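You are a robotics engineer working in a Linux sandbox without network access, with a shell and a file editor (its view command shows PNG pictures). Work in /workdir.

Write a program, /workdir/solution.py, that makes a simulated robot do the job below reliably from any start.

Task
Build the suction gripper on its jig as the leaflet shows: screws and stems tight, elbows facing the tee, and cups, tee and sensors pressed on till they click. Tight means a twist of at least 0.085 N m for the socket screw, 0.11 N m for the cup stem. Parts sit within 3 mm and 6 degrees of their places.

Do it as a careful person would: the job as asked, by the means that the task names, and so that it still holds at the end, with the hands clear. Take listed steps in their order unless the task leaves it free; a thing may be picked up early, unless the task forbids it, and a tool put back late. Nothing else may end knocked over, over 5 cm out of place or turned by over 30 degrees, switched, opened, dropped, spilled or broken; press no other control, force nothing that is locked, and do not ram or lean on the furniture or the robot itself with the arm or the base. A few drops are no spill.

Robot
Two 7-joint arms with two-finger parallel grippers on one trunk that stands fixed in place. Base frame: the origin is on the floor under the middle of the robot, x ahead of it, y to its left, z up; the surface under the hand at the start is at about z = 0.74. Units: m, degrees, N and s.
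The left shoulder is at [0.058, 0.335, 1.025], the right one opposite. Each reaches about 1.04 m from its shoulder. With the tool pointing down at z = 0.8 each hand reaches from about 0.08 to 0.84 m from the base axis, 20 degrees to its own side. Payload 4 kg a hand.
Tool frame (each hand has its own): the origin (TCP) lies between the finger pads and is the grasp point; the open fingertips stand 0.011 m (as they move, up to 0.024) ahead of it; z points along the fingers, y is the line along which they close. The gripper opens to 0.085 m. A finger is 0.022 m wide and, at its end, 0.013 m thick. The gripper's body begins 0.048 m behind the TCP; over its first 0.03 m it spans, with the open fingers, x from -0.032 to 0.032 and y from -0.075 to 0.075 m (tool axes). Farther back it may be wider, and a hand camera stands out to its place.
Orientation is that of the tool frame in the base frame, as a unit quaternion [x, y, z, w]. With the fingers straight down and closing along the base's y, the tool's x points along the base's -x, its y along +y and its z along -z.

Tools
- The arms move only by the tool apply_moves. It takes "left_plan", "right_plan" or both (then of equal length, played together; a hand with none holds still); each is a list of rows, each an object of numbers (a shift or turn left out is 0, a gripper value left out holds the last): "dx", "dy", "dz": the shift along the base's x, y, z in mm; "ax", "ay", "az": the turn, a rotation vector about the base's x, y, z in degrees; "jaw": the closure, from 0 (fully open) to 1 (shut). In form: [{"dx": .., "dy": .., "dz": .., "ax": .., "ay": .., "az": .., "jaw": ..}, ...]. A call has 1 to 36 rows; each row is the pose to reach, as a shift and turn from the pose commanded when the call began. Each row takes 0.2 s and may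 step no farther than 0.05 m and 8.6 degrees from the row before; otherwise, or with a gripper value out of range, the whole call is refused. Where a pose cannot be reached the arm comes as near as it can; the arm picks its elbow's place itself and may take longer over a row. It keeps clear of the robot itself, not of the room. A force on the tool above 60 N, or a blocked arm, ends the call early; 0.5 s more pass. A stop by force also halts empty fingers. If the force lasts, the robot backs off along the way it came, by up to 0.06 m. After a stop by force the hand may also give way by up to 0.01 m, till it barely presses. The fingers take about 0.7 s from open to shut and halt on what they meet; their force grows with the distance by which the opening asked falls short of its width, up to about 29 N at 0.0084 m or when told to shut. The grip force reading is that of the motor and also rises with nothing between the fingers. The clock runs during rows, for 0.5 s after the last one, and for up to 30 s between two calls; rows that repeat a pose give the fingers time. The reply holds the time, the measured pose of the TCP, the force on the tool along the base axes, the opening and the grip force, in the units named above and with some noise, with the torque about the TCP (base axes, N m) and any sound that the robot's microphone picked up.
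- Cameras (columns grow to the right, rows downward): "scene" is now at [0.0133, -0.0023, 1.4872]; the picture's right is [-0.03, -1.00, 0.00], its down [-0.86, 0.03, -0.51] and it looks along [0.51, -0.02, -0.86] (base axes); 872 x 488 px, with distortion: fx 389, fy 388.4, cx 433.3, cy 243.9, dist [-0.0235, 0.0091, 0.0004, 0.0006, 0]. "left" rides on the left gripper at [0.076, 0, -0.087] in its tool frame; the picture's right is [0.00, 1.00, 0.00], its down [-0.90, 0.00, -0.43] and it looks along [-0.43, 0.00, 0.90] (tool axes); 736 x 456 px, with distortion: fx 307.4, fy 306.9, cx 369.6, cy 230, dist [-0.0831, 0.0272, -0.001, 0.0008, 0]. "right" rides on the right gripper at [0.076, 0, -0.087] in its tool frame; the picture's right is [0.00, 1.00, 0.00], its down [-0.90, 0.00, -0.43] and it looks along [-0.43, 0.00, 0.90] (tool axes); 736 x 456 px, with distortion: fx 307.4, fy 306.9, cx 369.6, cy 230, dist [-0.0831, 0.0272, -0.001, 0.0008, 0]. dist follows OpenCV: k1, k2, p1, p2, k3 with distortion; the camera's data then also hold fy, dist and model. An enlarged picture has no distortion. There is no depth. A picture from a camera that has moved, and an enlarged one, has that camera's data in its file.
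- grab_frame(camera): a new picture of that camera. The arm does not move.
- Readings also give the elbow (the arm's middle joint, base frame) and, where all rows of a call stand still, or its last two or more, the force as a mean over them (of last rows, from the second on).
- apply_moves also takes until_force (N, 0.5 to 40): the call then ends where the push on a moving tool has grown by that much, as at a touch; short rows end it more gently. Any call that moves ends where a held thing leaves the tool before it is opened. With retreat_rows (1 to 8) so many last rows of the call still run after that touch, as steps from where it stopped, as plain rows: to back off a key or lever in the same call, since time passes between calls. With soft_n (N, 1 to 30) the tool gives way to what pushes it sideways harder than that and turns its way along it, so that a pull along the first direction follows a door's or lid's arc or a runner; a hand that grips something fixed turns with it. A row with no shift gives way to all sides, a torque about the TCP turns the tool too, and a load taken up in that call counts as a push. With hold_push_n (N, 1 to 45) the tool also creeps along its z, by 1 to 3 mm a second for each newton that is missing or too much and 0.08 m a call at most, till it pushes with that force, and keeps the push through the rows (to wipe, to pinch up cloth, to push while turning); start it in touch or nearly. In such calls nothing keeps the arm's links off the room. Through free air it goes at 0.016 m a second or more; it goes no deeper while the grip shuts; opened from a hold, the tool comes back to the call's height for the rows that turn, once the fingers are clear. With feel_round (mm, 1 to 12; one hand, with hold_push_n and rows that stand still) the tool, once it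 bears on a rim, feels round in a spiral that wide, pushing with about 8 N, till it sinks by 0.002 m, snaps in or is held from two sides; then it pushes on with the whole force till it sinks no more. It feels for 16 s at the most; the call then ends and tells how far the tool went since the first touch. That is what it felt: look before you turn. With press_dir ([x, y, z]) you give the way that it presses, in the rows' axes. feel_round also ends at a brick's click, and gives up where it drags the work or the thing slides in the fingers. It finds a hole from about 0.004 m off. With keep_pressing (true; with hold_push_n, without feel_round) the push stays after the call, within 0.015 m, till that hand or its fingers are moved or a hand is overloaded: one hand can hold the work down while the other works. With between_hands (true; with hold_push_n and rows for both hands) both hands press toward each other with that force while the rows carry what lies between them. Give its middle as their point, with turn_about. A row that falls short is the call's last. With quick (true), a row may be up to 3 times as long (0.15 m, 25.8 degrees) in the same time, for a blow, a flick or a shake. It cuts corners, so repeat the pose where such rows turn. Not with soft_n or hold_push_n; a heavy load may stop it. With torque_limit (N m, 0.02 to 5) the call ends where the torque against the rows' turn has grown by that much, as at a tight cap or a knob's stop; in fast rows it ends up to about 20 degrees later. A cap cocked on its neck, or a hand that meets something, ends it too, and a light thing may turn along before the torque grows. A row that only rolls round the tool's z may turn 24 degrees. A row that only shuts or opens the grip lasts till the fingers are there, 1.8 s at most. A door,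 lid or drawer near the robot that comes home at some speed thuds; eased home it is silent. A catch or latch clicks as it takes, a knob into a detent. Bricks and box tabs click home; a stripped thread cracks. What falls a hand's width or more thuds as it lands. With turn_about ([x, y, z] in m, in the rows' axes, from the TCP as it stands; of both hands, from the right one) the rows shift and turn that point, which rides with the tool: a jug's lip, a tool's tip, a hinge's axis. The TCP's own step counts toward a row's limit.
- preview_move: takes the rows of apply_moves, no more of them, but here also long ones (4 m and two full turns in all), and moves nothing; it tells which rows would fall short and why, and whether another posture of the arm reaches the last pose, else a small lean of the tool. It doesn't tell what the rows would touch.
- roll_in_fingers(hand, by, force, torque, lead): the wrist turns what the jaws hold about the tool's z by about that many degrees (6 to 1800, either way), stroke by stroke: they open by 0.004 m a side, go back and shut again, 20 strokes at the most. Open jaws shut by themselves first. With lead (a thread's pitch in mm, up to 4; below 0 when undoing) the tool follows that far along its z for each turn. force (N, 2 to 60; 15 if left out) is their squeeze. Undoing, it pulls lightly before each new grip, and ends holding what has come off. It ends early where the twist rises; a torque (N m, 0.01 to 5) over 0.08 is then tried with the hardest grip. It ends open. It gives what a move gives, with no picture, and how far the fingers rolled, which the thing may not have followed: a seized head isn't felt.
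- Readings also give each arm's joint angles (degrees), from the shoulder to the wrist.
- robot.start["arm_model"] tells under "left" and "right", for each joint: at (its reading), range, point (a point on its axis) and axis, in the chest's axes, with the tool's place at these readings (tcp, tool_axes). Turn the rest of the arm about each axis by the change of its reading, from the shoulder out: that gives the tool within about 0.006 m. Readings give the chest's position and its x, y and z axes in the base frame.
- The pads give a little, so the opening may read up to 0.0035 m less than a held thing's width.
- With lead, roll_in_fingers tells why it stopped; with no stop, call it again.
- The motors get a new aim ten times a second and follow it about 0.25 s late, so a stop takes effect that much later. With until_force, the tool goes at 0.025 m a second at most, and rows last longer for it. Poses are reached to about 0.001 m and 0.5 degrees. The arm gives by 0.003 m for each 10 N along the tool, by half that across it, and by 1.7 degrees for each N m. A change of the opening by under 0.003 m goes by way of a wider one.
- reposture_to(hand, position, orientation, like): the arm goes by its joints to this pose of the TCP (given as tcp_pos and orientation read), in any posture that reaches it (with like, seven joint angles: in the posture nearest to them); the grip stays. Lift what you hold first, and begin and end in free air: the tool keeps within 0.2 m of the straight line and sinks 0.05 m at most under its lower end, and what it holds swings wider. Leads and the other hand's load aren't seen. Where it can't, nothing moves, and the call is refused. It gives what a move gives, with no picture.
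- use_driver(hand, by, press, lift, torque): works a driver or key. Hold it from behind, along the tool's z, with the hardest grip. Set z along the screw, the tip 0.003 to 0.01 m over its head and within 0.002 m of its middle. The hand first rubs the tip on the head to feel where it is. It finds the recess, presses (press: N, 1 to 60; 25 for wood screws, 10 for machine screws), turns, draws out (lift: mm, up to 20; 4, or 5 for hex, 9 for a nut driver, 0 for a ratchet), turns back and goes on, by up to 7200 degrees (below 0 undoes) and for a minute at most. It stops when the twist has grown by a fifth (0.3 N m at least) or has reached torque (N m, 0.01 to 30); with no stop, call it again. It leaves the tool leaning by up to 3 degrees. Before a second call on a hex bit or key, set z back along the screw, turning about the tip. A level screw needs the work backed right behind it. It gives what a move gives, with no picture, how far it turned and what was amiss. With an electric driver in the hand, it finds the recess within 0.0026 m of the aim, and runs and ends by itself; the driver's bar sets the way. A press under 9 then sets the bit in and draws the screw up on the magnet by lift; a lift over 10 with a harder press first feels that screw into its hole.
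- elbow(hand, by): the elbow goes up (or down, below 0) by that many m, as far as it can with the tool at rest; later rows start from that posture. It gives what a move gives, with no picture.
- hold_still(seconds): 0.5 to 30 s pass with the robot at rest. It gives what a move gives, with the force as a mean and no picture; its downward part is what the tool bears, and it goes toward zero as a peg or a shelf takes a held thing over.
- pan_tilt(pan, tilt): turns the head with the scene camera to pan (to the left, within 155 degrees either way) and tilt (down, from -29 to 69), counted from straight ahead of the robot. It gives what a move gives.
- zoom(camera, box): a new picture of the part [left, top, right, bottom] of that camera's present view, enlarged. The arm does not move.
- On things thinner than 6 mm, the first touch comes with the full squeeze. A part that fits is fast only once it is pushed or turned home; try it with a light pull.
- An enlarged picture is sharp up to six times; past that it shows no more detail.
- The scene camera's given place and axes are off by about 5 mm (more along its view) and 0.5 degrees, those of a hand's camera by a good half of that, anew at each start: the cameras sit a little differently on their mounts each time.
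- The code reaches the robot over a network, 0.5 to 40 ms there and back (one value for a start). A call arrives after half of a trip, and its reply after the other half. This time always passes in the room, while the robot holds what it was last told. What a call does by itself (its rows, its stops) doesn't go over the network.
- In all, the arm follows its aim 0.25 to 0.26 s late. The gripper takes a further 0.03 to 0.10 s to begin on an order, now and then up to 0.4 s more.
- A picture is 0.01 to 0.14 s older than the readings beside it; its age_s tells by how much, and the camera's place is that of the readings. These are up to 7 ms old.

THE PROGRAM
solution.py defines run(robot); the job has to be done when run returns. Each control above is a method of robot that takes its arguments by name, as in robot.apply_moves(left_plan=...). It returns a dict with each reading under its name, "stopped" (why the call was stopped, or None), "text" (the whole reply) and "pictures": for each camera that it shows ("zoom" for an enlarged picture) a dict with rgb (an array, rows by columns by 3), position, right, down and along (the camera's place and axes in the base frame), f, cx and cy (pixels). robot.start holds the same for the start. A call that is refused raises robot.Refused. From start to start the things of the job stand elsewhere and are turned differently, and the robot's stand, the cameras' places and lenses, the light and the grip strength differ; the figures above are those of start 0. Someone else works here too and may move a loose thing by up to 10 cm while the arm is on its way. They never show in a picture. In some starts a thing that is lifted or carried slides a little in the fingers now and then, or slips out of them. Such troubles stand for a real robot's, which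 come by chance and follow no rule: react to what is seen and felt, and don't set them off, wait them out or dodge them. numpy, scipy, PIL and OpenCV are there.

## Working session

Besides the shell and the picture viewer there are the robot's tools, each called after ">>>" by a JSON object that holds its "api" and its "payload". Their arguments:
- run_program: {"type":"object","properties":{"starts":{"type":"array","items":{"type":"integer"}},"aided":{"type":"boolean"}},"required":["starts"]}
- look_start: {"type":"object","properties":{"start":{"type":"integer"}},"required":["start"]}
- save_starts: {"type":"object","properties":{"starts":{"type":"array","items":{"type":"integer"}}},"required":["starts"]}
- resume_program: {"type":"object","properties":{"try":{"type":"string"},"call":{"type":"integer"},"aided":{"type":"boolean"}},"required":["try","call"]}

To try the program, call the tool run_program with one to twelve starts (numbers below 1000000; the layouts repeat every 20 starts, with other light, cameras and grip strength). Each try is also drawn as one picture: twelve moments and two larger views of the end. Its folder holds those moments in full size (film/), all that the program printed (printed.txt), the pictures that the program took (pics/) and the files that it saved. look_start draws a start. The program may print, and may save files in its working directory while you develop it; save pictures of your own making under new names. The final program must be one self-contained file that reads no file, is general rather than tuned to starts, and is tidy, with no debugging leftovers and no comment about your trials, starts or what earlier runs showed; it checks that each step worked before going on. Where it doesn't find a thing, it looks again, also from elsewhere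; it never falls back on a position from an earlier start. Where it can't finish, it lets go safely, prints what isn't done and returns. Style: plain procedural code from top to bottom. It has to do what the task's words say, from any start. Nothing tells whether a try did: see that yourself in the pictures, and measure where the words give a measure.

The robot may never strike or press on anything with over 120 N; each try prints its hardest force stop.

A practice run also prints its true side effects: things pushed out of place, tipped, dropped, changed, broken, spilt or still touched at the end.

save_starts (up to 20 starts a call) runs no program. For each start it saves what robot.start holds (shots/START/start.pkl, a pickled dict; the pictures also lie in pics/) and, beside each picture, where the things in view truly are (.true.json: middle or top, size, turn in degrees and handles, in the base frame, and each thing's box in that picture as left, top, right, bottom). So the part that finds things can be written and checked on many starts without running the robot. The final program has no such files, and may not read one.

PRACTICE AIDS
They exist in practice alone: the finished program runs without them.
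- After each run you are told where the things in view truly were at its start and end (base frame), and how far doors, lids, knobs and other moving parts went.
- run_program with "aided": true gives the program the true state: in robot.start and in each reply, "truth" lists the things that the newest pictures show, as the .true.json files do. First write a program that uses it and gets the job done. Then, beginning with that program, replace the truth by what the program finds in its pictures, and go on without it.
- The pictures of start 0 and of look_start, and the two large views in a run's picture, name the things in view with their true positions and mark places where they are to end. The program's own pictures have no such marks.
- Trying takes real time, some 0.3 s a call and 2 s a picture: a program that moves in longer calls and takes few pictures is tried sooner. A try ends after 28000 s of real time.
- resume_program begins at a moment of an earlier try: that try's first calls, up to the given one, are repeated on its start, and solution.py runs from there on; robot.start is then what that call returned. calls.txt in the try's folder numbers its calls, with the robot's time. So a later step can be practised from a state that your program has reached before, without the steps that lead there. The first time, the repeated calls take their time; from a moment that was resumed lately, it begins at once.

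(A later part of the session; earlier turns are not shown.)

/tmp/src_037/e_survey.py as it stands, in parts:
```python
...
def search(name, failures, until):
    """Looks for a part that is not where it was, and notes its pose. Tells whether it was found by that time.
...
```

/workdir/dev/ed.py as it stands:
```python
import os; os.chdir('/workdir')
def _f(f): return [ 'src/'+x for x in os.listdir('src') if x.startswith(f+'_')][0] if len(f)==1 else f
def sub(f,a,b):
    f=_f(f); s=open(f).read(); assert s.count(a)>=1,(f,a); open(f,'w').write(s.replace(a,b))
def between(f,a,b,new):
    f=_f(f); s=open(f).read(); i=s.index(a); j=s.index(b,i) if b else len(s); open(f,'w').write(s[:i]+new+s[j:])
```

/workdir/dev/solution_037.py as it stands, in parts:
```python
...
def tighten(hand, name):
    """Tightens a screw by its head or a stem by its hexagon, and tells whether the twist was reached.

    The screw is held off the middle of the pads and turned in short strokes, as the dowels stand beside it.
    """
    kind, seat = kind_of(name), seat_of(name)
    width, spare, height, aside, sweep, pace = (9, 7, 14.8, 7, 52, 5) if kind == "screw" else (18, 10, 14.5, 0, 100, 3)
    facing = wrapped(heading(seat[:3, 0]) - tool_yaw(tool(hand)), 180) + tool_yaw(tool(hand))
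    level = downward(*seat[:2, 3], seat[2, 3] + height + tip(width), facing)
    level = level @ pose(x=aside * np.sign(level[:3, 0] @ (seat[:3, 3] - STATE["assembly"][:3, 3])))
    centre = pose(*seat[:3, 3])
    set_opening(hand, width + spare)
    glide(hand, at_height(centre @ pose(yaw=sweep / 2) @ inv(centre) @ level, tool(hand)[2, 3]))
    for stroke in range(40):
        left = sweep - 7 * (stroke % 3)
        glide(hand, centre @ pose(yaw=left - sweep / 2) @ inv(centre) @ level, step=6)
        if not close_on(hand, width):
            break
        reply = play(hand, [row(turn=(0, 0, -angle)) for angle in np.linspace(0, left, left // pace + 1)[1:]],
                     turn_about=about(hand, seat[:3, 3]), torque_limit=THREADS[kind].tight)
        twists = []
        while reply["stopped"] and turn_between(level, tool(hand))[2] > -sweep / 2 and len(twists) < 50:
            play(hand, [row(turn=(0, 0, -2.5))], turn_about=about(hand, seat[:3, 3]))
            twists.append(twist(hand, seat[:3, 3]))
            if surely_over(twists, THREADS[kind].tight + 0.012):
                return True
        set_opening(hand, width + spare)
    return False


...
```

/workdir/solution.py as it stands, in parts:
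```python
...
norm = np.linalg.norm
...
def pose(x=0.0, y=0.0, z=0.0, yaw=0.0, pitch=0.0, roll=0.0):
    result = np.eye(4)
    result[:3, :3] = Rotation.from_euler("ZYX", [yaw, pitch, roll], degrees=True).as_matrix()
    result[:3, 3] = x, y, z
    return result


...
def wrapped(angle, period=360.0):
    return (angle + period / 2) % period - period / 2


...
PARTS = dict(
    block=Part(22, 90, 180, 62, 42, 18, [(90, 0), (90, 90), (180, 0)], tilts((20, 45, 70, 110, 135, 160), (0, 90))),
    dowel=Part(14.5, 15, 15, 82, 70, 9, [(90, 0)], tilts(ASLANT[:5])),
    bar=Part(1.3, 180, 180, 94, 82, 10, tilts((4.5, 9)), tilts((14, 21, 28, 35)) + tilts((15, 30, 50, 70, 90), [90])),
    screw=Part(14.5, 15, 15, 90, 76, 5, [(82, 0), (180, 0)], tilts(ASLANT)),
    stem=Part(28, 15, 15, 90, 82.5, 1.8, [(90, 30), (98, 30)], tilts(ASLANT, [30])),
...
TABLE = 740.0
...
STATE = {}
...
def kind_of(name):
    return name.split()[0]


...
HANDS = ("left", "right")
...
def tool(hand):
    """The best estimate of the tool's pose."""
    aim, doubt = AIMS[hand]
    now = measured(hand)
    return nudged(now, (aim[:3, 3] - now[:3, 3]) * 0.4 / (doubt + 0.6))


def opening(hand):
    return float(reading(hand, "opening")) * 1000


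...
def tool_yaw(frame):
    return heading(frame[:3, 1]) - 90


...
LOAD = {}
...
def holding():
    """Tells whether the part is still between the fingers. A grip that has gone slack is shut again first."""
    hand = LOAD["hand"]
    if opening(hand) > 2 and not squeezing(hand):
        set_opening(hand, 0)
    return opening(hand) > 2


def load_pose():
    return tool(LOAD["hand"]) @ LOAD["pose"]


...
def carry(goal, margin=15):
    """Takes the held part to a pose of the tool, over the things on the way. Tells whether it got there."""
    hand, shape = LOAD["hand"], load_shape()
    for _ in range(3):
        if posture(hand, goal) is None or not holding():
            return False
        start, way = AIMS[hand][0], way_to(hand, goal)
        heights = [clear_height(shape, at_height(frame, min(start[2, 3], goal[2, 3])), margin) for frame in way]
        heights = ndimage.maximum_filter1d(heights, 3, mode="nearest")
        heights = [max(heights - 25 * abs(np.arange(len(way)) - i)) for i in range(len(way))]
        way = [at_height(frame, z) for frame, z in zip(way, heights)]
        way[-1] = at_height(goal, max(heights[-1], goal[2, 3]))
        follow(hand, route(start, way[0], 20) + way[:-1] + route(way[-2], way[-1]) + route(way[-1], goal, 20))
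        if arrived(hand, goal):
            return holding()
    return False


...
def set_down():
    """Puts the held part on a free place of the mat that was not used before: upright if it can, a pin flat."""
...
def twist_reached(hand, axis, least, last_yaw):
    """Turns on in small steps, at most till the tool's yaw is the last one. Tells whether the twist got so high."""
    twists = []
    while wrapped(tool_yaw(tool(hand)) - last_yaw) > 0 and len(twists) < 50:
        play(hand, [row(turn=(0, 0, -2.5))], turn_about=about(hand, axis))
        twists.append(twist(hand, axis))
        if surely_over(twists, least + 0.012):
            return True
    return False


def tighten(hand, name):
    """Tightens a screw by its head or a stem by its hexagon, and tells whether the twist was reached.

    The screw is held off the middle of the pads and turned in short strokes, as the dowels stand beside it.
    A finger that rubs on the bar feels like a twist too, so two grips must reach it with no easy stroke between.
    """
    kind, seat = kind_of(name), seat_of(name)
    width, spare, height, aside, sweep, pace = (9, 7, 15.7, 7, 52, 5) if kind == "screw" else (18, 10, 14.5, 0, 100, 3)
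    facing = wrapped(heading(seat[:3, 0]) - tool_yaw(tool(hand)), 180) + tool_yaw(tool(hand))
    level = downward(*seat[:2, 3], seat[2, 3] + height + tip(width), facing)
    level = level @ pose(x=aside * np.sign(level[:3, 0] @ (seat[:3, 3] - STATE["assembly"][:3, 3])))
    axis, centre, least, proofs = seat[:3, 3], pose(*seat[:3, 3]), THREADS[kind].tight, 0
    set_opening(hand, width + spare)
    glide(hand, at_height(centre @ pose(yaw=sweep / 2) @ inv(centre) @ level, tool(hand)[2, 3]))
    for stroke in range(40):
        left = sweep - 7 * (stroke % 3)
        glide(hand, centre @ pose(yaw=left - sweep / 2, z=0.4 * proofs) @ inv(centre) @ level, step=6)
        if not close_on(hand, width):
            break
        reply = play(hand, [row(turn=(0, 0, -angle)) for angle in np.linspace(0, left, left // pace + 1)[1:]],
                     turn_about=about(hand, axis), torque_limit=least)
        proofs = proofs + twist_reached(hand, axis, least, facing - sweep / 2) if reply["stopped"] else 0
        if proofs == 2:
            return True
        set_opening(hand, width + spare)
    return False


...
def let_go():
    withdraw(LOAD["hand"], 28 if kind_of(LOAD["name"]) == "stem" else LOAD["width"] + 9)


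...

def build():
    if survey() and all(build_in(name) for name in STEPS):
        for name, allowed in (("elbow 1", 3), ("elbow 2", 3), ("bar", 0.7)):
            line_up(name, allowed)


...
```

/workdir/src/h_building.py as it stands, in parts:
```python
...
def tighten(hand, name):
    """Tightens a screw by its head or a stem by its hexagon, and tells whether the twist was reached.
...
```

```bash
cd /workdir; sed -i 's/free=(s\[.c.\]-c-3)\/\/4/free=(s["c"]-c-3)\/\/4/' dev/t43.py; python3 dev/t43.py 039 | cut -c1-150
```

```text
       rundown [-0.0, -0.3, 1.0] y-128.0 t0
039_start103 screw 1 True 40s
         free 4 row 3 z 855.5 F 1.2, -0.2, -0.1 op 9.60 [10, 7, 10, 13, 22]
         free 0 row 2 z 855.5 F 0.3, 0.3, 0.3 op 8.60 [-4, 19]
       ended [-1.0, -0.3, 0.0] y8.0 t0
039_start103 screw 1 True 14s
         free 0 row 5 z 856.0 F 2.2, 0.5, -0.4 op 8.70 [-1, 20]
         free 0 row 4 z 857.9 F 2.2, 0.9, 0.5 op 9.10 [1, 21]
       again [-1.0, -0.3, 0.0] y6.0 t0
       rundown [-0.2, -0.6, 1.0] y164.0 t0
039_start103 screw 2 True 90s
         free 11 row 3 z 856.5 F -0.3, -0.4, 0.6 op 9.50 [6, 11, 8, 11, 16, 12, 15]
         free 0 row 5 z 856.5 F -1.8, 1.6, -0.5 op 8.60 [0, 17]
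       ended [0.8, -0.6, 0.0] y5.0 t0
039_start103 screw 2 True 15s
         free 0 row 6 z 856.1 F -1.7, 0.6, -1.4 op 8.80 [6, 14, 17]
         free 0 row 5 z 856.3 F -0.7, 0.2, -0.4 op 8.60 [-4, 20]
       again [0.8, -0.6, 0.0] y2.0 t0
       rundown [-1.2, 0.7, 0.0] y-83.0 t0
039_start105 screw 1 False 68s
         free 4 row 4 z 856.2 F -0.3, -1.0, 0.4 op 9.00 [8, 13, 12, 12, 6, 9, 8, 7, 9, 8, 6, 4, 6]
         free 0 row 2 z 856.6 F -1.5, 0.2, 0.1 op 8.80 [-2, 13, 12, 13, 16]
         free 0 row 6 z 856.4 F 0.0, -1.1, 0.5 op 8.70 [8, 12, 14, 11, 10, 13, 10, 13, 12, 10, 11, 7, 7]
039_start105 screw 1 True 23s
         free 0 row 6 z 857.7 F -0.3, -0.5, 0.1 op 8.80 [2, 10, 15, 14]
         free 0 row 5 z 856.6 F 1.4, -0.8, -0.9 op 8.80 [8, 13, 12, 13, 11, 13, 11, 13]
       ended [0.1, 0.1, 0.0] y62.0 t0
039_start105 screw 1 True 17s
         free 0 row 7 z 855.1 F 1.1, 0.6, 0.5 op 8.70 [6, 15, 18]
         free 0 row 6 z 856.2 F -0.1, -0.5, -0.9 op 9.20 [16, 13]
       again [0.1, 0.1, 0.0] y60.0 t0
       rundown [-0.7, -0.8, 0.0] y-81.0 t0
039_start105 screw 2 True 60s
         free 4 row 4 z 855.4 F -0.2, 0.5, -0.5 op 9.50 [8, 8, 9, 10, 16]
         free 0 row 3 z 856.2 F -1.3, -0.7, -0.7 op 8.90 [8, 11, 9, 11, 9, 12, 9, 10, 8, 8, -2, -1, 0]
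         free -1 row 1 z 857.6 F 0.7, 0.7, 0.7 op 0.00 [-3]
         free -1 row 6 z 856.1 F 0.3, 1.4, 0.4 op 8.90 [10, 12, 13, 15, 10, 16]
       ended [0.3, -0.8, 0.0] y63.0 t0
039_start105 screw 2 True 18s
         free 0 row 6 z 856.2 F -1.3, 0.2, 0.3 op 8.90 [8, 22]
         free 0 row 5 z 856.4 F -1.6, 0.2, 0.3 op 8.90 [7, 11, 13, 14, 14]
       again [0.3, -0.8, 0.0] y61.0 t0
       rundown [-0.2, 0.5, 0.0] y-83.0 t0
039_start109 screw 1 True 41s
         free 4 row 4 z 855.1 F 0.2, 0.8, 0.8 op 9.30 [11, 14, 7, 13, 17]
         free 0 row 3 z 856.1 F 1.6, -0.9, -0.3 op 8.80 [1, 17]
       ended [-0.2, 0.5, 0.0] y63.0 t0
039_start109 screw 1 True 17s
         free 0 row 7 z 856.8 F 0.5, 0.2, -0.4 op 8.90 [9, 16, 21]
         free 0 row 6 z 856.6 F 2.7, 0.3, -0.6 op 8.90 [8, 17]
       again [-0.2, 0.5, 0.0] y58.0 t0
       rundown [-0.2, -0.3, 0.0] y-86.0 t0
039_start109 screw 2 True 40s
         free 3 row 10 z 855.9 F 0.0, 0.9, 1.4 op 8.90 [8, 14, 7]
         free 0 row 2 z 854.5 F 0.1, -0.7, 0.2 op 9.30 [12, 13, 16]
         free 0 row 2 z 857.9 F 0.0, 0.2, 0.3 op 8.90 [13, 21]
       ended [-0.2, -0.3, 0.0] y71.0 t0
039_start109 screw 2 True 14s
         free 0 row 4 z 856.0 F -2.1, 0.0, 1.0 op 8.90 [2, 17]
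         free 0 row 3 z 857.5 F -2.0, -0.2, 0.2 op 8.80 [5, 18]
       again [-0.2, -0.3, 0.0] y70.0 t0
       rundown [1.1, 0.2, 0.0] y-82.0 t0
039_start121 screw 1 True 95s
         free 4 row 3 z 856.1 F 1.0, 0.8, -0.1 op 9.60 [11, 11, 9, 9, 8, 4, 6, 8, 6, 3, 2, 2, -1, -2, -3, -5, -8]
         free 0 row 2 z 856.2 F 2.4, 0.1, 1.4 op 9.40 [12, 7, 6, 13, 6, 8, 8, 2, 6, 3, 0, -2, 1, -5, -8]
         free 0 row 3 z 856.8 F 2.5, 1.7, 0.3 op 9.00 [6, 4, 14, 11, 8, 14, 12, 9, 8, 11, 7, 7, 5, 8, 6, 1, -5, 3, 0, -6]
         free 0 row 2 z 856.6 F 1.1, -0.2, 0.2 op 9.00 [16, 17]
         free 0 row 2 z 855.0 F 0.7, -0.1, 0.5 op 9.20 [16, 15]
       ended [0.1, 0.2, 0.0] y76.0 t0
039_start121 screw 1 True 13s
         free 0 row 4 z 857.4 F 1.3, -0.3, 0.2 op 8.90 [16, 17]
         free 0 row 3 z 855.8 F 1.4, -0.3, 0.4 op 8.90 [12, 16]
       again [0.1, 0.2, 0.0] y75.0 t0
       rundown [0.3, -0.3, 0.0] y-81.0 t0
039_start121 screw 2 True 39s
         free 4 row 3 z 855.5 F -0.1, -0.1, 1.0 op 9.00 [8, 14, 12, 14]
         free 0 row 3 z 856.4 F -1.2, -0.9, -0.1 op 8.70 [13, 17]
       ended [0.3, -0.3, 0.0] y64.0 t0
039_start121 screw 2 True 15s
         free 0 row 6 z 855.1 F -1.6, -0.6, -0.5 op 8.70 [12, 14, 16]
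         free 0 row 5 z 855.4 F -1.5, 0.2, 0.0 op 9.10 [17]
       again [0.3, -0.3, 0.0] y62.0 t0
       rundown [-0.1, -0.4, 0.0] y-133.0 t0
039_start123 screw 1 True 40s
         free 4 row 3 z 855.8 F -1.2, 0.0, 0.1 op 9.20 [15, 7, 12, 16]
         free 0 row 2 z 856.6 F 0.7, 0.4, 0.3 op 8.90 [19]
       ended [-0.1, -0.4, 0.0] y14.0 t0
039_start123 screw 1 True 14s
         free 0 row 4 z 855.0 F 0.8, -0.6, 0.1 op 8.80 [0, 15, 16]
         free 0 row 3 z 856.2 F 1.7, -0.2, 0.0 op 8.80 [6, 19]
       again [-0.1, -0.4, 0.0] y12.0 t0
       rundown [0.2, -0.7, 1.0] y-129.0 t0
039_start123 screw 2 True 41s
         free 4 row 4 z 855.7 F 0.0, -0.5, -0.1 op 9.30 [12, 12, 12, 14, 16]
         free 0 row 3 z 855.6 F -1.4, 0.3, 1.0 op 9.00 [1, 15, 16]
       ended [0.2, -0.7, 0.0] y0.0 t0
039_start123 screw 2 True 17s
         free 0 row 7 z 855.5 F -0.7, 0.4, 0.3 op 9.00 [9, 16, 23]
         free 0 row 6 z 857.3 F -0.6, 0.3, -0.1 op 8.80 [10, 16, 19]
       again [0.2, -0.7, 0.0] y-3.0 t0
       rundown [-0.2, 0.1, 1.0] y-163.0 t0
039_start13 screw 1 True 95s
         free 11 row 5 z 855.8 F 1.3, 0.1, 0.4 op 9.70 [2, 6, 8, 9, 11, 13]
         free 0 row 9 z 857.2 F 0.6, -0.8, 0.3 op 8.80 [0, 13, 18]
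         free 0 row 8 z 857.0 F 1.0, -0.2, 0.5 op 8.50 [8, 17]
       ended [-0.2, 0.1, 0.0] y48.0 t0
039_start13 screw 1 True 35s
         free 0 row 2 z 856.4 F 0.8, 0.3, -0.7 op 9.60 [-2, 11, 8, 9, 6, 5, 3, 0, 2, -1, -7, -3, -3, 0, 3, 9, 14, 14]
         free 0 row 2 z 857.2 F 1.5, -0.3, 0.0 op 10.00 [-1, 6, 4, 2, 3, 2, 0, -3, -4, -7, -1, 3, 8, 15, 21]
       again [-0.2, 0.1, 0.0] y46.0 t0
       rundown [-0.2, 0.3, 0.0] y-102.0 t0
039_start13 screw 2 True 64s
         free 4 row 7 z 855.4 F 0.0, 0.8, -0.4 op 9.40 [12, 8, 4, 4, 9, 13, 15]
         free 0 row 7 z 857.1 F -0.9, -0.3, 0.0 op 8.80 [0, 14, 19]
         free 0 row 2 z 857.6 F -1.1, 0.1, 1.2 op 9.70 [2, 12, 6, 9, 7, 8, 7, 7, 3, -2, -1, -6, -2, -9, -2, 3, 7, 14, 15]
       ended [0.8, 0.3, 0.0] y41.0 t0
039_start13 screw 2 True 26s
         free 0 row 2 z 856.9 F -0.3, -0.3, -1.6 op 9.60 [13, 11, 13, 12, 15]
         free 0 row 2 z 855.7 F -1.3, -0.4, 0.2 op 10.00 [1, 6, 5, 7, 8, 3, 4, -3, -3, 0, -3, -4, -6, -4, 9, 11, 18]
       again [0.8, 0.3, 0.0] y39.0 t0
       rundown [-0.7, -1.1, 1.0] y-140.0 t0
039_start16 screw 1 True 232s
         free 4 row 6 z 856.0 F 0.0, -1.8, 0.2 op 8.80 [7, 8, 6, 6, 8, 12, 17]
         free 0 row 7 z 856.6 F 0.0, -0.6, -0.1 op 8.90 [7, 12, 9]
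         free 0 row 2 z 857.0 F 0.1, -0.5, 0.9 op 9.60 [16, 10, 8, 8, 14, 9, 8, 4, 1, 0, -1, -1, -3, -7, -6, -1, -1, 1, 5, 10]
         free 0 row 3 z 858.0 F -0.1, -0.7, 0.4 op 9.60 [7, 8, 8, 12, 6, 5, -2, 0, -4, -5, -7, -4, -6, 0, 5, 6, 12]
         free 1 row 3 z 856.8 F 0.9, -0.2, 0.8 op 9.70 [13, 13, 11, 12, 8, 11, 8, 6, 0, 2, 0, -2, 1, -6, -4, -7, -4, -3, 6, 10]
         free 0 row 2 z 855.7 F 0.9, -0.5, -0.1 op 9.60 [10, 8, 13, 7, -1, 4, 4, 2, -5, -7, -2, -4, -10, -1, 1, 1, 7]
         free 1 row 2 z 855.5 F -0.3, -1.2, -0.3 op 9.20 [20]
         free 0 row 2 z 856.6 F 0.5, -1.1, 0.0 op 9.70 [10, 12, 9, 8, 6, 6, 2, 4, -1, 1, -5, -3, -6, -5, 1, 4, 8, 4]
         free 0 row 3 z 856.2 F 2.1, -1.1, 0.2 op 9.90 [-3, 5, 4, -1, -4, 4, -4, -3, -1, -4, -2, -3, 2, 7]
         free 0 row 2 z 856.9 F -1.8, 1.0, 0.6 op 9.00 [13, 12, 10, 11, 13, 8, 8, 7, 4, 3, 2, 0, -2, -4, 1, -6, -2, -4, -4, 6]
         free 0 row 2 z 856.7 F -0.2, 0.1, 0.2 op 9.90 [9, 8, 6, 7, 7, 7, 3, 3, 2, -3, -7, -3, -9, -8, -9, -3, 1]
         free 1 row 2 z 855.7 F -0.9, 0.3, 0.0 op 9.20 [12, 10, 14, 12, 15]
         free 0 row 2 z 856.5 F -0.5, -0.2, 0.6 op 9.60 [15, 16]
       ended [-0.7, -1.1, 0.0] y-30.0 t0
039_start16 screw 1 True 12s
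         free 0 row 2 z 854.6 F -0.5, -0.1, 0.5 op 8.80 [13, 19]
         free 0 row 2 z 857.2 F -1.5, -0.4, 0.6 op 9.10 [15, 16]
       again [-0.7, -1.1, 0.0] y-31.0 t0
       rundown [0.8, -0.8, 0.0] y-142.0 t0
039_start16 screw 2 True 44s
         free 4 row 5 z 856.0 F -0.6, -0.8, 0.1 op 9.60 [18]
         free 0 row 2 z 856.8 F -0.8, 0.0, 1.3 op 9.00 [1, 9, 8, 13, 13, 11, 12, 18]
       ended [0.8, -0.8, 0.0] y2.0 t0
039_start16 screw 2 True 17s
         free 0 row 7 z 855.0 F -2.0, 0.1, -0.5 op 9.10 [11, 13, 17]
         free 0 row 6 z 855.6 F -1.7, -0.7, 0.3 op 8.90 [10, 13, 14, 17]
       again [0.8, -0.8, 0.0] y-1.0 t0
       rundown [-0.4, -1.2, 1.0] y-42.0 t0
039_start18 screw 1 True 156s
         free 4 row 7 z 856.3 F -0.1, -0.2, -0.7 op 8.60 [11, 6, 9, 16, 13, 9]
         free 0 row 2 z 855.6 F -1.2, -0.4, 0.8 op 10.10 [0, 6, 7, 7, 6, 3, 1, 2, -6, -7, -2, -1, 1, 12, 14]
         free 0 row 2 z 854.7 F 0.8, 0.1, -0.2 op 9.20 [9, 15, 8, 11, 8, 12, 6, 7, 8, 4, 5, -1, 0, 0, -1, 0, -6, 2, -3, 7, 6]
         free 0 row 2 z 855.7 F 0.9, -0.3, 0.0 op 9.80 [-3, 10, 10, 7, 6, 6, 9, 7, 0, -3, -1, -1, 0, -1, -3, -4, 2, 8]
         free 0 row 2 z 855.2 F 1.8, 0.3, -0.1 op 10.20 [1, 10, 3, 6, 5, 3, 2, 0, 1, -1, -3, -8, 1, 3, 5]
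         free 0 row 2 z 855.6 F -1.0, -0.1, -0.3 op 9.10 [16, 12, 15]
         free 0 row 2 z 857.3 F -0.1, -0.4, -0.3 op 9.50 [3, 9, 10, 12, 8, 9, 9, 7, 2, 2, 2, 2, -4, -2, -2, -3, 4, 7]
         free 0 row 3 z 857.7 F 1.8, 0.4, 0.1 op 9.40 [3, 7, 9, 2, 3, 2, 0, 2, -1, -5, 1, -4, 0, 6]
         free 0 row 2 z 855.7 F 0.6, -0.2, 0.9 op 9.50 [15, 15]
       ended [-1.4, -1.2, 0.0] y89.0 t0
039_start18 screw 1 True 29s
         free 0 row 2 z 856.7 F -0.3, -0.5, -0.9 op 8.70 [13, 12, 16]
         free 0 row 3 z 856.3 F 0.6, -0.7, 0.3 op 9.60 [7, 12, 11, 5, 11, 8, 8, 4, 1, 4, 2, 2, 4, 3, -1, -3, -4]
         free 0 row 2 z 855.8 F 1.1, -0.1, 0.1 op 9.60 [17]
       again [-0.4, -1.2, 0.0] y87.0 t0
       rundown [-0.8, -1.0, 0.0] y-101.0 t0
039_start18 screw 2 True 45s
         free 4 row 3 z 856.1 F -0.9, -0.9, 1.2 op 9.10 [7, 11, 14, 8, 18]
         free 0 row 2 z 855.6 F -2.1, 0.1, 0.4 op 8.80 [8, 12, 13, 13, 12, 14, 14]
       ended [0.2, -1.0, 0.0] y64.0 t0
039_start18 screw 2 True 17s
         free 0 row 6 z 856.5 F -2.1, 0.3, -0.1 op 8.80 [12, 15, 10, 16]
         free 0 row 5 z 856.5 F -1.1, 0.7, 0.4 op 8.70 [12, 15, 14]
       again [0.2, -1.0, 0.0] y62.0 t0
       rundown [0.1, 0.2, 0.0] y-78.0 t0
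039_start35 screw 1 True 43s
         free 4 row 4 z 856.6 F 0.5, -0.6, 0.5 op 9.80 [8, 10, 7, 12, 14, 17]
         free 0 row 3 z 856.3 F 1.1, 0.1, 0.4 op 8.80 [2, 18]
       ended [0.1, 0.2, 0.0] y63.0 t0
039_start35 screw 1 True 15s
         free 0 row 6 z 856.7 F 2.2, 0.6, -0.5 op 8.60 [-2, 20]
         free 0 row 5 z 856.5 F 0.4, -1.2, 0.0 op 8.90 [4, 17]
       again [0.1, 0.2, 0.0] y60.0 t0
       rundown [0.3, -0.3, 1.0] y-55.0 t0
039_start35 screw 2 True 62s
         free 4 row 9 z 857.5 F 0.7, 0.4, 0.3 op 8.30 [7]
         free 0 row 3 z 856.1 F -1.0, -0.3, 0.6 op 9.80 [-7, 12, 11, 12, 11, 7, 8, 8, 6, 6, 7, 3, 1, 3]
         free 0 row 3 z 855.9 F -1.3, -0.6, -0.3 op 9.00 [-2, 13, 16]
         free 0 row 3 z 856.1 F -1.7, -0.5, 0.1 op 8.80 [12, 21]
       ended [0.3, -0.3, 0.0] y73.0 t0
039_start35 screw 2 True 14s
         free 0 row 4 z 856.3 F -1.4, 0.7, 0.3 op 8.90 [5, 12, 20]
         free 0 row 3 z 857.7 F -1.4, 0.7, 0.4 op 8.90 [3, 17]
       again [0.3, -0.3, 0.0] y71.0 t0
       rundown [-0.8, 0.4, 0.0] y-83.0 t0
039_start49 screw 1 True 43s
         free 4 row 4 z 856.4 F 0.1, 1.0, 0.6 op 9.40 [9, 6, 11, 14, 14, 13]
         free 0 row 4 z 855.8 F 2.0, -0.3, 0.0 op 8.90 [2, 13, 16]
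       ended [-0.8, 0.4, 0.0] y59.0 t0
039_start49 screw 1 True 18s
         free 0 row 7 z 857.2 F -1.6, -0.4, 1.9 op 8.70 [3, 14, 21]
         free 0 row 6 z 857.0 F -0.3, -1.0, -0.1 op 8.10 [7, 10, 16, 19]
       again [-0.8, 0.4, 0.0] y57.0 t0
       rundown [-1.6, 0.1, 1.0] y-145.0 t0
039_start49 screw 2 True 88s
         free 11 row 3 z 855.9 F -0.9, 1.0, 0.5 op 9.60 [10, 12, 16, 15]
         free 0 row 3 z 855.9 F -1.8, -0.9, -0.5 op 8.50 [-2, 15, 16]
       ended [-0.6, 0.1, 0.0] y74.0 t0
039_start49 screw 2 True 14s
         free 0 row 4 z 856.6 F -1.3, -0.7, 0.4 op 8.90 [12, 20]
         free 0 row 3 z 856.5 F -0.8, 0.8, 0.1 op 8.90 [9, 19]
       again [-0.6, 0.1, 0.0] y71.0 t0
       rundown [0.3, 0.2, 0.0] y-84.0 t0
039_start56 screw 1 True 43s
         free 4 row 3 z 856.0 F 2.3, -0.1, -0.1 op 8.20 [8, 9, 10, 7, 15, 13, 13]
         free 0 row 4 z 856.9 F 0.1, 0.7, 0.0 op 8.90 [1, 12, 19]
       ended [-0.7, 0.2, 0.0] y56.0 t0
039_start56 screw 1 True 17s
         free 0 row 8 z 856.2 F 1.3, 0.4, 0.2 op 8.70 [-4, 13, 17]
         free 0 row 7 z 856.8 F 1.9, 0.1, 0.8 op 8.90 [1, 18]
       again [-0.7, 0.2, 0.0] y54.0 t0
       rundown [0.1, 0.5, 1.0] y-142.0 t0
039_start56 screw 2 True 45s
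         free 4 row 5 z 856.9 F 0.0, 0.1, 0.2 op 8.70 [9, 6, 10, 14, 13, 16]
         free 0 row 6 z 857.1 F -0.9, 0.1, -0.4 op 9.00 [4, 14, 13, 20]
       ended [0.1, 0.5, 0.0] y-14.0 t0
039_start56 screw 2 True 36s
         free 0 row 2 z 854.2 F -1.0, 1.5, 0.6 op 9.80 [-3, 9, 11, 12, 10, 4, 7, 2, -3, -5, -2, -6, -11, -4, 4, 8, 16]
         free 0 row 3 z 856.1 F -1.3, 0.5, -0.2 op 10.30 [0, 6, 6, -1, 5, -2, -3, -5, -4, 0, 6, 3, 11, 19]
       again [0.1, 0.5, 0.0] y-16.0 t0
       rundown [0.3, -0.4, 1.0] y-155.0 t0
039_start71 screw 1 True 98s
         free 11 row 3 z 856.3 F -0.3, -0.3, 0.2 op 9.60 [14, 9, 10, 13, 11, 11, 8, 9, 14, 8, 5]
         free 0 row 5 z 855.5 F 2.4, 0.9, 0.3 op 8.80 [-2, 15, 21]
         free 0 row 5 z 856.9 F 0.8, 0.0, 0.0 op 8.90 [7, 17]
       ended [0.3, -0.4, 0.0] y65.0 t0
039_start71 screw 1 True 15s
         free 0 row 6 z 855.8 F 1.6, -0.4, -0.7 op 8.70 [-3, 17]
         free 0 row 5 z 856.7 F 2.8, -0.9, 0.3 op 8.90 [8, 17]
       again [-0.7, -0.4, 0.0] y64.0 t0
       rundown [-0.3, 0.2, 1.0] y-61.0 t0
039_start71 screw 2 True 49s
         free 5 row 5 z 855.8 F 0.2, -0.2, 0.0 op 9.30 [16, 17]
         free 0 row 8 z 856.0 F -1.0, 0.3, 0.1 op 9.00 [-1, 15, 10, 14, 17]
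       ended [0.7, 0.2, 0.0] y45.0 t0
039_start71 screw 2 True 22s
         free 0 row 2 z 856.2 F 0.0, -0.2, -0.2 op 9.50 [8, 18]
         free 0 row 2 z 856.3 F -1.4, 0.7, -0.4 op 10.00 [0, 12, 5, 8, 8, -2, -2, 2, -5, -5, -4, 6, 12, 13, 18]
       again [-0.3, 0.2, 0.0] y44.0 t0
```

```bash
cd /workdir; awk '/> tighten.*screw/{f=1} /< tighten/{print; f=0} f' runs/039_start105/out.txt | grep -v twist | cut -c1-170; python3 - <<'EOF'
import re,glob,numpy as np
Z=[];A=[]
for f in sorted(glob.glob('runs/039_start*/out.txt')):
    z=[(float(m[2]),float(m[3]),m[1]) for m in re.finditer(r'grip (\w+) z ([\d.]+) aim ([\d.]+)',open(f).read()) if float(m[3])<858.5]
    print(f,len(z),'z %.2f sd %.2f'%(np.mean([a[0] for a in z]),np.std([a[0] for a in z])),'aim %.2f sd %.2f'%(np.mean([a[1] for a in z]),np.std([a[1] for a in z])),sum(a[2]=='False' for a in z))
EOF
for s in 109 121 123 18 35 49 71 56 105; do awk '/> tighten.*stem/{f=1} /< tighten/{if(f)print; f=0} f' runs/039_start$s/out.txt | grep -v grip | sed -E 's/.*twist ([-0-9.]+) yaw.*/\1/; s/.*(stopped in row [0-9]+).*/| \1/' | tr '\n' ' '; echo; done
```

```text
 327.5  > tighten #156 left screw 1
 332.4   grip True z 855.90 aim 855.97 op 8.80
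 339.0   grip True z 856.50 aim 856.08 op 9.90
 345.0   grip True z 855.80 aim 856.04 op 9.60
 351.1   grip True z 857.40 aim 856.11 op 9.60
 357.8   grip True z 856.20 aim 856.06 op 9.70
 359.1   ! #177 left (461.5 -24.8 856.2 y-82.5 l179.4) F [-0.3, -1.0, 0.4] op 9.00 stopped in row 4 (left hand): the torque grew by the amount asked one 
 372.4   grip True z 855.60 aim 855.99 op 8.20
 373.3   ! #194 left (463.1 -25.3 856.6 y-79.7 l179.6) F [-1.5, 0.2, 0.1] op 8.80 stopped in row 2 (left hand): the torque grew by the amount asked one 
 380.5   grip True z 856.70 aim 856.39 op 9.70
 382.1   ! #203 left (460.7 -24.4 856.4 y-82.9 l179.8) F [0.0, -1.1, 0.5] op 8.70 stopped in row 6 (left hand): the torque grew by the amount asked one 
 395.8   grip False z 859.60 aim 856.50 op 0.00
 395.8  < tighten = False 
 397.6  > tighten #222 left screw 1
 403.4   grip True z 856.80 aim 856.10 op 9.50
 405.0   ! #227 left (460.5 -25.0 857.7 y-85.7 l180.0) F [-0.3, -0.5, 0.1] op 8.80 stopped in row 6 (left hand): the torque grew by the amount asked one 
 413.3   grip True z 855.20 aim 856.25 op 9.50
 414.8   ! #235 left (461.1 -25.5 856.6 y-86.9 l179.9) F [1.4, -0.8, -0.9] op 8.80 stopped in row 5 (left hand): the torque grew by the amount asked one 
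 420.7  < tighten = True 
 422.6  > tighten #246 left screw 1
 428.3   grip True z 855.60 aim 856.02 op 9.60
 430.5   ! #251 left (459.9 -24.4 855.1 y-88.7 l179.8) F [1.1, 0.6, 0.5] op 8.70 stopped in row 7 (left hand): the torque grew by the amount asked one 
 436.3   grip True z 856.90 aim 856.56 op 9.70
 438.0   ! #258 left (460.3 -26.9 856.2 y-91.3 l179.9) F [-0.1, -0.5, -0.9] op 9.20 stopped in row 6 (left hand): the torque grew by the amount asked one 
 439.4  < tighten = True 
 539.7  > tighten #299 left screw 2
 544.4   grip True z 854.90 aim 856.00 op 9.60
 550.8   grip True z 856.10 aim 856.06 op 9.80
 556.9   grip True z 855.70 aim 856.08 op 9.00
 562.9   grip True z 855.30 aim 856.02 op 8.30
 569.2   grip True z 855.40 aim 856.04 op 9.50
 570.7   ! #320 left (459.6 24.9 855.4 y-88.5 l179.7) F [-0.2, 0.5, -0.5] op 9.50 stopped in row 4 (left hand): the torque grew by the amount asked one 
 577.7   grip True z 856.20 aim 856.55 op 8.90
 578.6   ! #329 left (459.2 26.5 856.2 y-83.5 l179.7) F [-1.3, -0.7, -0.7] op 8.90 stopped in row 3 (left hand): the torque grew by the amount asked one 
 589.3   ! #343 left (466.6 31.0 857.6 y-118.2 l179.3) F [0.7, 0.7, 0.7] op 0.00 stopped in row 1 (left hand): the held thing left the tool one 
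 593.3   grip True z 856.50 aim 856.52 op 9.90
 595.0   ! #347 left (460.1 25.0 856.1 y-86.2 l179.8) F [0.3, 1.4, 0.4] op 8.90 stopped in row 6 (left hand): the torque grew by the amount asked one 
 599.4  < tighten = True 
 601.3  > tighten #356 left screw 2
 606.8   grip True z 854.80 aim 856.00 op 9.50
 608.5   ! #361 left (461.2 26.5 856.2 y-88.7 l180.0) F [-1.3, 0.2, 0.3] op 8.90 stopped in row 6 (left hand): the torque grew by the amount asked one 
 613.8   grip True z 856.50 aim 856.47 op 9.60
 615.3   ! #367 left (460.6 26.4 856.4 y-89.2 l179.7) F [-1.6, 0.2, 0.3] op 8.90 stopped in row 5 (left hand): the torque grew by the amount asked one 
 619.0  < tighten = True 
 722.2  < tighten = True 
runs/039_start103/out.txt 23 z 856.34 sd 0.79 aim 856.15 sd 0.20 0
runs/039_start105/out.txt 21 z 856.17 sd 1.02 aim 856.18 sd 0.21 1
runs/039_start109/out.txt 16 z 855.79 sd 0.79 aim 856.12 sd 0.22 0
runs/039_start121/out.txt 19 z 855.81 sd 0.91 aim 856.09 sd 0.14 0
runs/039_start123/out.txt 16 z 855.81 sd 0.58 aim 856.15 sd 0.20 0
runs/039_start13/out.txt 25 z 856.18 sd 0.68 aim 856.13 sd 0.18 0
runs/039_start16/out.txt 30 z 855.99 sd 0.91 aim 856.21 sd 0.23 0
runs/039_start18/out.txt 24 z 856.10 sd 0.85 aim 856.16 sd 0.17 0
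runs/039_start35/out.txt 18 z 856.24 sd 0.54 aim 856.14 sd 0.13 0
runs/039_start49/out.txt 23 z 856.09 sd 0.70 aim 856.14 sd 0.18 0
runs/039_start56/out.txt 16 z 855.84 sd 0.89 aim 856.13 sd 0.19 0
runs/039_start71/out.txt 25 z 856.03 sd 0.76 aim 856.12 sd 0.19 0
 707.6  > tighten #350 left stem 1 | stopped in row 3 -0.00 0.14 0.19 | stopped in row 2 0.20  721.2  < tighten = True  
 632.1  > tighten #365 left stem 1 | stopped in row 3 0.14 0.14 0.17 0.15 0.23 | stopped in row 5 0.12 0.21  648.2  < tighten = True  
 584.3  > tighten #305 left stem 1 | stopped in row 7 0.11 0.10 0.14 0.17 0.15 0.21 | stopped in row 10 0.01 0.26  605.1  < tighten = True  
 702.9  > tighten #468 left stem 1 | stopped in row 3 0.09 0.16 0.15 0.19 | stopped in row 4 0.22  717.7  < tighten = True  
 585.9  > tighten #318 left stem 1 | stopped in row 3 0.13 0.16 0.20 | stopped in row 3 0.01 0.18 0.19  601.4  < tighten = True  
 625.1  > tighten #330 left stem 1 | stopped in row 4 0.05 0.16 0.21 | stopped in row 3 0.16 0.21  639.8  < tighten = True  
 626.0  > tighten #351 left stem 1 | stopped in row 4 0.15 0.17 0.15 0.18 | stopped in row 5 0.16 0.16 0.24  642.3  < tighten = True  
 710.8  > tighten #370 left stem 1 | stopped in row 3 0.21 | stopped in row 2 0.19 0.17  723.2  < tighten = True  
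 704.1  > tighten #409 left stem 1 | stopped in row 8 0.14 0.17 0.19 | stopped in row 8 0.03 0.20  722.2  < tighten = True  
```

```bash
cd /workdir; sed -n 1,45p src/g_handling.py; grep -n "def set_down" -A45 src/g_handling.py
```

```text
# ---------------------------------------------------------------- picking up and carrying

# The part in the fingers: its name, the hand, its pose in the tool's frame and its width between the pads.
LOAD = {}
SET_DOWN_AT = []


def squeezing(hand):
    return reading(hand, "gripper_force") > 8


def holding():
    """Tells whether the part is still between the fingers. A grip that has gone slack is shut again first."""
    hand = LOAD["hand"]
    if opening(hand) > 2 and not squeezing(hand):
        set_opening(hand, 0)
    return opening(hand) > 2


def load_pose():
    return tool(LOAD["hand"]) @ LOAD["pose"]


def load_shape():
    return joined(gripper(round(LOAD["width"])), placed(SHAPES[kind_of(LOAD["name"])], LOAD["pose"]))


def load_screen(picture):
    """What hides the scene from the camera of the hand that holds the part."""
    held = placed(SHAPES[kind_of(LOAD["name"])], LOAD["pose"])
    return placed(joined(fingers(picture["opening"]), held), picture["tool"])


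def close_on(hand, width, less=4):
    """Shuts the fingers, and tells whether they met something of that width, or by so much less."""
    return max(width - less, 2.5) < set_opening(hand, 0) < width + 3


def withdraw(hand, width, back=None):
    """Opens the fingers and draws the tool back along its own axis."""
    set_opening(hand, min(width, WIDE))
    glide(hand, AIMS[hand][0] @ pose(z=-(back or (70 if lean(tool(hand)) < 170 else 35))))

173:def set_down():
174-    """Puts the held part on a free place of the mat that was not used before: upright if it can, a pin flat."""
175-    name, hand, corners, options = LOAD["name"], LOAD["hand"], load_shape()["corners"], []
176-    leaning, _ = laying(kind_of(name), LOAD["pose"], LOAD["width"])
177-    for x, y, turn in itertools.product(range(-45, 191, 39), range(-300, 301, 50), range(-135, 181, 45)):
178-        goal = pose(yaw=tool_yaw(tool(hand)) + turn) @ leaning
179-        place = THINGS["jig"][:2, 3] + (x, y) - carried(goal @ LOAD["pose"], middle(SHAPES[kind_of(name)]))[:2]
180-        goal = nudged(goal, (*place, TABLE + 1 - carried(goal, corners)[:, 2].min()))
181-        options.append((norm(goal[:3, 3] - tool(hand)[:3, 3]) + abs(turn), goal))
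182-    for _ in range(2):
183-        goal = roomiest([(cost + 300 * sum(norm(goal[:3, 3] - place) < 70 for place in SET_DOWN_AT), goal)
184-                         for cost, goal in options], room_to_set_down)
185-        if goal is None or not holding():
186-            break
187-        SET_DOWN_AT.append(goal[:3, 3])
188-        if carry(nudged(goal, (0, 0, 30)), 20):
189-            break
190-    if holding():
191-        glide(hand, nudged(AIMS[hand][0], (0, 0, TABLE - 1 - carried(tool(hand), corners)[:, 2].min())),
192-              step=2, until_force=3)
193-    LAST_SEEN[name] = carried(load_pose(), middle(SHAPES[kind_of(name)]))
194-    withdraw(hand, LOAD["width"] + 16)
195-
196-
197-def pushes(name):
198-    """Strokes of the shut fingers that push the part into the open: first and last pose, each pair with its cost."""
199-    centre, corners = BODIES[name]["centre"], BODIES[name]["corners"]
200-    planes, sky = others(centre, 250, [name])["planes"], np.vstack([around(16, 150, z) for z in (40, 90, 200, 500)])
201-    for way in around(12, 1, 0):
202-        end = centre + 35 * way
203-        if not in_sight(end[None], centre, planes)[0]:
204-            continue
205-        openness = in_sight(end + sky, end, planes).mean()
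206-        for yaw, pitch, roll in itertools.product(range(0, 360, 30), (0, -15, 15, -35, 35, -55, 55), (0, -25, 25)):
207-            frame = pose(yaw=yaw, pitch=180 + pitch) @ pose(roll=roll)
208-            ends = carried(frame, rectangle(11, -14, 14, tip(0)))
209-            ends = ends[ends[:, 2] < ends[:, 2].min() + 3]
210-            frame = nudged(frame, (*(centre - ends.mean(0))[:2], corners[:, 2].min() + 1.5 - ends[:, 2].min()))
211-            touch = nudged(frame, -way * (max((centre - corners) @ way) + max((ends - ends.mean(0)) @ way)))
212-            stroke = nudged(touch, -8 * way), nudged(touch, 30 * way)
213-            yield 0.3 * abs(pitch) + 0.5 * abs(roll) - 200 * openness, stroke
214-
215-
216-def room_to_push(name, hand, first, last):
217-    far = first @ pose(z=-70)
218-    way = [(first, []), (last, [name]), *((frame, []) for frame in (first @ pose(z=-35), far, nudged(far, (0, 0, 50))))]
```

```bash
cd /workdir; python3 - <<'EOF'
import re,glob
for run in ('022','025','026','030','031','038','039'):
    n=left=false=force=0
    for f in sorted(glob.glob('runs/%s_start*/out.txt'%run)):
        on=False
        for l in open(f):
            if re.search(r'> tighten.*screw',l): on=True; n+=1
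            if on and 'held thing left' in l: left+=1; print('  ',f,l.strip()[:140])
            if on and '! #' in l and 'torque grew' not in l and 'held thing' not in l: force+=1; print('  ',f,l.strip()[:170])
            if on and '< tighten' in l:
                on=False
                if 'False' in l: false+=1; print('  ',f,l.strip())
    print(run,n,'left',left,'false',false,'force',force)
EOF
awk '$1>574 && $1<592' runs/039_start105/out.txt | cut -c1-150; awk '$1>380 && $1<397' runs/039_start105/out.txt | cut -c1-150
```

```text
022 20 left 0 false 0 force 0
025 15 left 0 false 0 force 0
026 21 left 0 false 0 force 0
030 24 left 0 false 0 force 0
031 21 left 0 false 0 force 0
038 92 left 0 false 0 force 0
   runs/039_start105/out.txt 395.8  < tighten = False
   runs/039_start105/out.txt 589.3   ! #343 left (466.6 31.0 857.6 y-118.2 l179.3) F [0.7, 0.7, 0.7] op 0.00 stopped in row 1 (left hand): the held thing left the tool o
039 49 left 1 false 1 force 0
 574.4   twist 0.16 yaw 79.70 op 9.50
 577.7   grip True z 856.20 aim 856.55 op 8.90
 578.6   ! #329 left (459.2 26.5 856.2 y-83.5 l179.7) F [-1.3, -0.7, -0.7] op 8.90 stopped in row 3 (left hand): the torque grew by the amount asked o
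 579.4   twist 0.08 yaw -265.63 op 8.90
 580.1   twist 0.11 yaw -267.89 op 8.90
 580.9   twist 0.09 yaw 89.35 op 8.90
 581.6   twist 0.11 yaw 87.08 op 9.20
 582.3   twist 0.09 yaw 84.16 op 9.20
 583.1   twist 0.12 yaw 81.97 op 9.20
 583.8   twist 0.09 yaw 79.20 op 9.20
 584.5   twist 0.10 yaw 76.84 op 9.20
 585.3   twist 0.08 yaw 74.47 op 9.20
 586.0   twist 0.08 yaw 71.77 op 9.20
 586.8   twist -0.02 yaw 69.38 op 0.00
 587.5   twist -0.01 yaw 66.90 op 0.00
 588.3   twist -0.00 yaw 64.52 op 0.00
 589.3   ! #343 left (466.6 31.0 857.6 y-118.2 l179.3) F [0.7, 0.7, 0.7] op 0.00 stopped in row 1 (left hand): the held thing left the tool one 
 589.3   twist -0.03 yaw 61.75 op 0.00
 380.5   grip True z 856.70 aim 856.39 op 9.70
 382.1   ! #203 left (460.7 -24.4 856.4 y-82.9 l179.8) F [0.0, -1.1, 0.5] op 8.70 stopped in row 6 (left hand): the torque grew by the amount asked on
 382.9   twist 0.08 yaw -265.22 op 8.70
 383.6   twist 0.12 yaw -267.57 op 8.70
 384.3   twist 0.14 yaw -270.00 op 8.70
 385.1   twist 0.11 yaw 87.41 op 9.30
 385.8   twist 0.10 yaw 85.13 op 9.30
 386.6   twist 0.13 yaw 82.30 op 9.80
 387.3   twist 0.10 yaw 79.93 op 9.80
 388.0   twist 0.13 yaw 77.25 op 9.80
 388.8   twist 0.12 yaw 75.05 op 9.80
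 389.5   twist 0.10 yaw 72.34 op 9.80
 390.3   twist 0.11 yaw 69.89 op 9.80
 391.0   twist 0.07 yaw 67.32 op 10.00
 391.7   twist 0.07 yaw 64.84 op 10.00
 395.8   grip False z 859.60 aim 856.50 op 0.00
 395.8  < tighten = False 
```

```bash
cd /workdir; python3 - <<'EOF'
exec(open('/workdir/dev/ed.py').read())
sub('h','(9, 7, 15.7, 7, 52, 5)','(9, 7, 15.3, 7, 52, 5)')
sub('h','pose(yaw=left - sweep / 2, z=0.4 * proofs)','pose(yaw=left - sweep / 2)')
sub('h','left = sweep - 7 * (stroke % 3)','left = sweep - 7 * ((stroke - proofs) % 3)')
sub('h','    while wrapped(tool_yaw(tool(hand)) - last_yaw) > 0 and len(twists) < 50:','    while opening(hand) > 2 and wrapped(tool_yaw(tool(hand)) - last_yaw) > 0 and len(twists) < 50:')
sub('h','''    for stroke in range(40):''','''    for stroke in range(30):''')
sub('h','''    for _ in range(2):
        if tighten(hand, name):''','''    for _ in range(3):
        if tighten(hand, name):''')
sub('z','''def build():''','''def free_the_hand():
    """Lets go of a part that is down at the assembly, where it may be fast, and sets any other down on the mat."""
    name, place = LOAD["name"], load_pose()[:3, 3]
    if place[2] < TABLE + PARTS[kind_of(name)].entry and norm((place - STATE["assembly"][:3, 3])[:2]) < 110:
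        let_go()
    else:
        set_down()


def build():''')
sub('z','''holding():
        set_down()
    for hand in HANDS:''','''holding():
        free_the_hand()
    for hand in HANDS:''')
EOF
cat src/[a-z]_*.py > solution.py; python3 -m py_compile solution.py; python3 dev/unused.py; awk 'length>120' solution.py; diff dev/solution_037.py solution.py; grep -n "def seat_of" -A8 src/*.py; cp solution.py dev/solution_040.py; cp -r src /tmp/src_040
```

```text
unused ['run'] dups []
turned unused  undefined {'step'} shadows 
glide unused  undefined {'width', 'step'} shadows 
swing unused {None} undefined  shadows 
723c723
<     if reply["stopped"] or {"hold_push_n", "turn_about"} & set(options):
---
>     if reply["stopped"] or "hold_push_n" in options:
726c726,728
<         note_aim(hand, nudged(AIMS[hand][0], last[:3], last[3:]))
---
>         pivot = np.array(options.get("turn_about", (0, 0, 0))) * 1000
>         swerve = pivot - Rotation.from_rotvec(last[3:], degrees=True).apply(pivot)
>         note_aim(hand, nudged(AIMS[hand][0], swerve + last[:3], last[3:]))
1882a1885,1895
> def twist_reached(hand, axis, least, last_yaw):
>     """Turns on in small steps, at most till the tool's yaw is the last one. Tells whether the twist got so high."""
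>     twists = []
>     while opening(hand) > 2 and wrapped(tool_yaw(tool(hand)) - last_yaw) > 0 and len(twists) < 50:
>         play(hand, [row(turn=(0, 0, -2.5))], turn_about=about(hand, axis))
>         twists.append(twist(hand, axis))
>         if surely_over(twists, least + 0.012):
>             return True
>     return False
> 
> 
1886a1900
>     A finger that rubs on the bar feels like a twist too, so two grips must reach it with no easy stroke between.
1889c1903
<     width, spare, height, aside, sweep, pace = (9, 7, 14.8, 7, 52, 5) if kind == "screw" else (18, 10, 14.5, 0, 100, 3)
---
>     width, spare, height, aside, sweep, pace = (9, 7, 15.3, 7, 52, 5) if kind == "screw" else (18, 10, 14.5, 0, 100, 3)
1893c1907
<     centre = pose(*seat[:3, 3])
---
>     axis, centre, least, proofs = seat[:3, 3], pose(*seat[:3, 3]), THREADS[kind].tight, 0
1896,1897c1910,1911
<     for stroke in range(40):
<         left = sweep - 7 * (stroke % 3)
---
>     for stroke in range(30):
>         left = sweep - 7 * ((stroke - proofs) % 3)
1902,1908c1916,1919
<                      turn_about=about(hand, seat[:3, 3]), torque_limit=THREADS[kind].tight)
<         twists = []
<         while reply["stopped"] and turn_between(level, tool(hand))[2] > -sweep / 2 and len(twists) < 50:
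<             play(hand, [row(turn=(0, 0, -2.5))], turn_about=about(hand, seat[:3, 3]))
<             twists.append(twist(hand, seat[:3, 3]))
<             if surely_over(twists, THREADS[kind].tight + 0.012):
<                 return True
---
>                      turn_about=about(hand, axis), torque_limit=least)
>         proofs = proofs + twist_reached(hand, axis, least, facing - sweep / 2) if reply["stopped"] else 0
>         if proofs == 2:
>             return True
1954c1965
<     for _ in range(2):
---
>     for _ in range(3):
2054a2066,2074
> def free_the_hand():
>     """Lets go of a part that is down at the assembly, where it may be fast, and sets any other down on the mat."""
>     name, place = LOAD["name"], load_pose()[:3, 3]
>     if place[2] < TABLE + PARTS[kind_of(name)].entry and norm((place - STATE["assembly"][:3, 3])[:2]) < 110:
>         let_go()
>     else:
>         set_down()
> 
> 
2071c2091
<         set_down()
---
>         free_the_hand()
src/b_parts.py:117:def seat_of(name, height=0.0):
src/b_parts.py-118-    """The part's pose when it is built in, or that far over it."""
src/b_parts.py-119-    x, y, yaw = STEPS[name]
src/b_parts.py-120-    return STATE["assembly"] @ pose(x, y, PARTS[kind_of(name)].seat + height, yaw)
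src/b_parts.py-121-
src/b_parts.py-122-
src/b_parts.py-123-def note_assembly(frame):
src/b_parts.py-124-    """Notes where the spigot is and how the parts on it are turned."""
src/b_parts.py-125-    STATE["assembly"] = pose(*frame[:2, 3], TABLE, heading(frame[:3, 0]))
```

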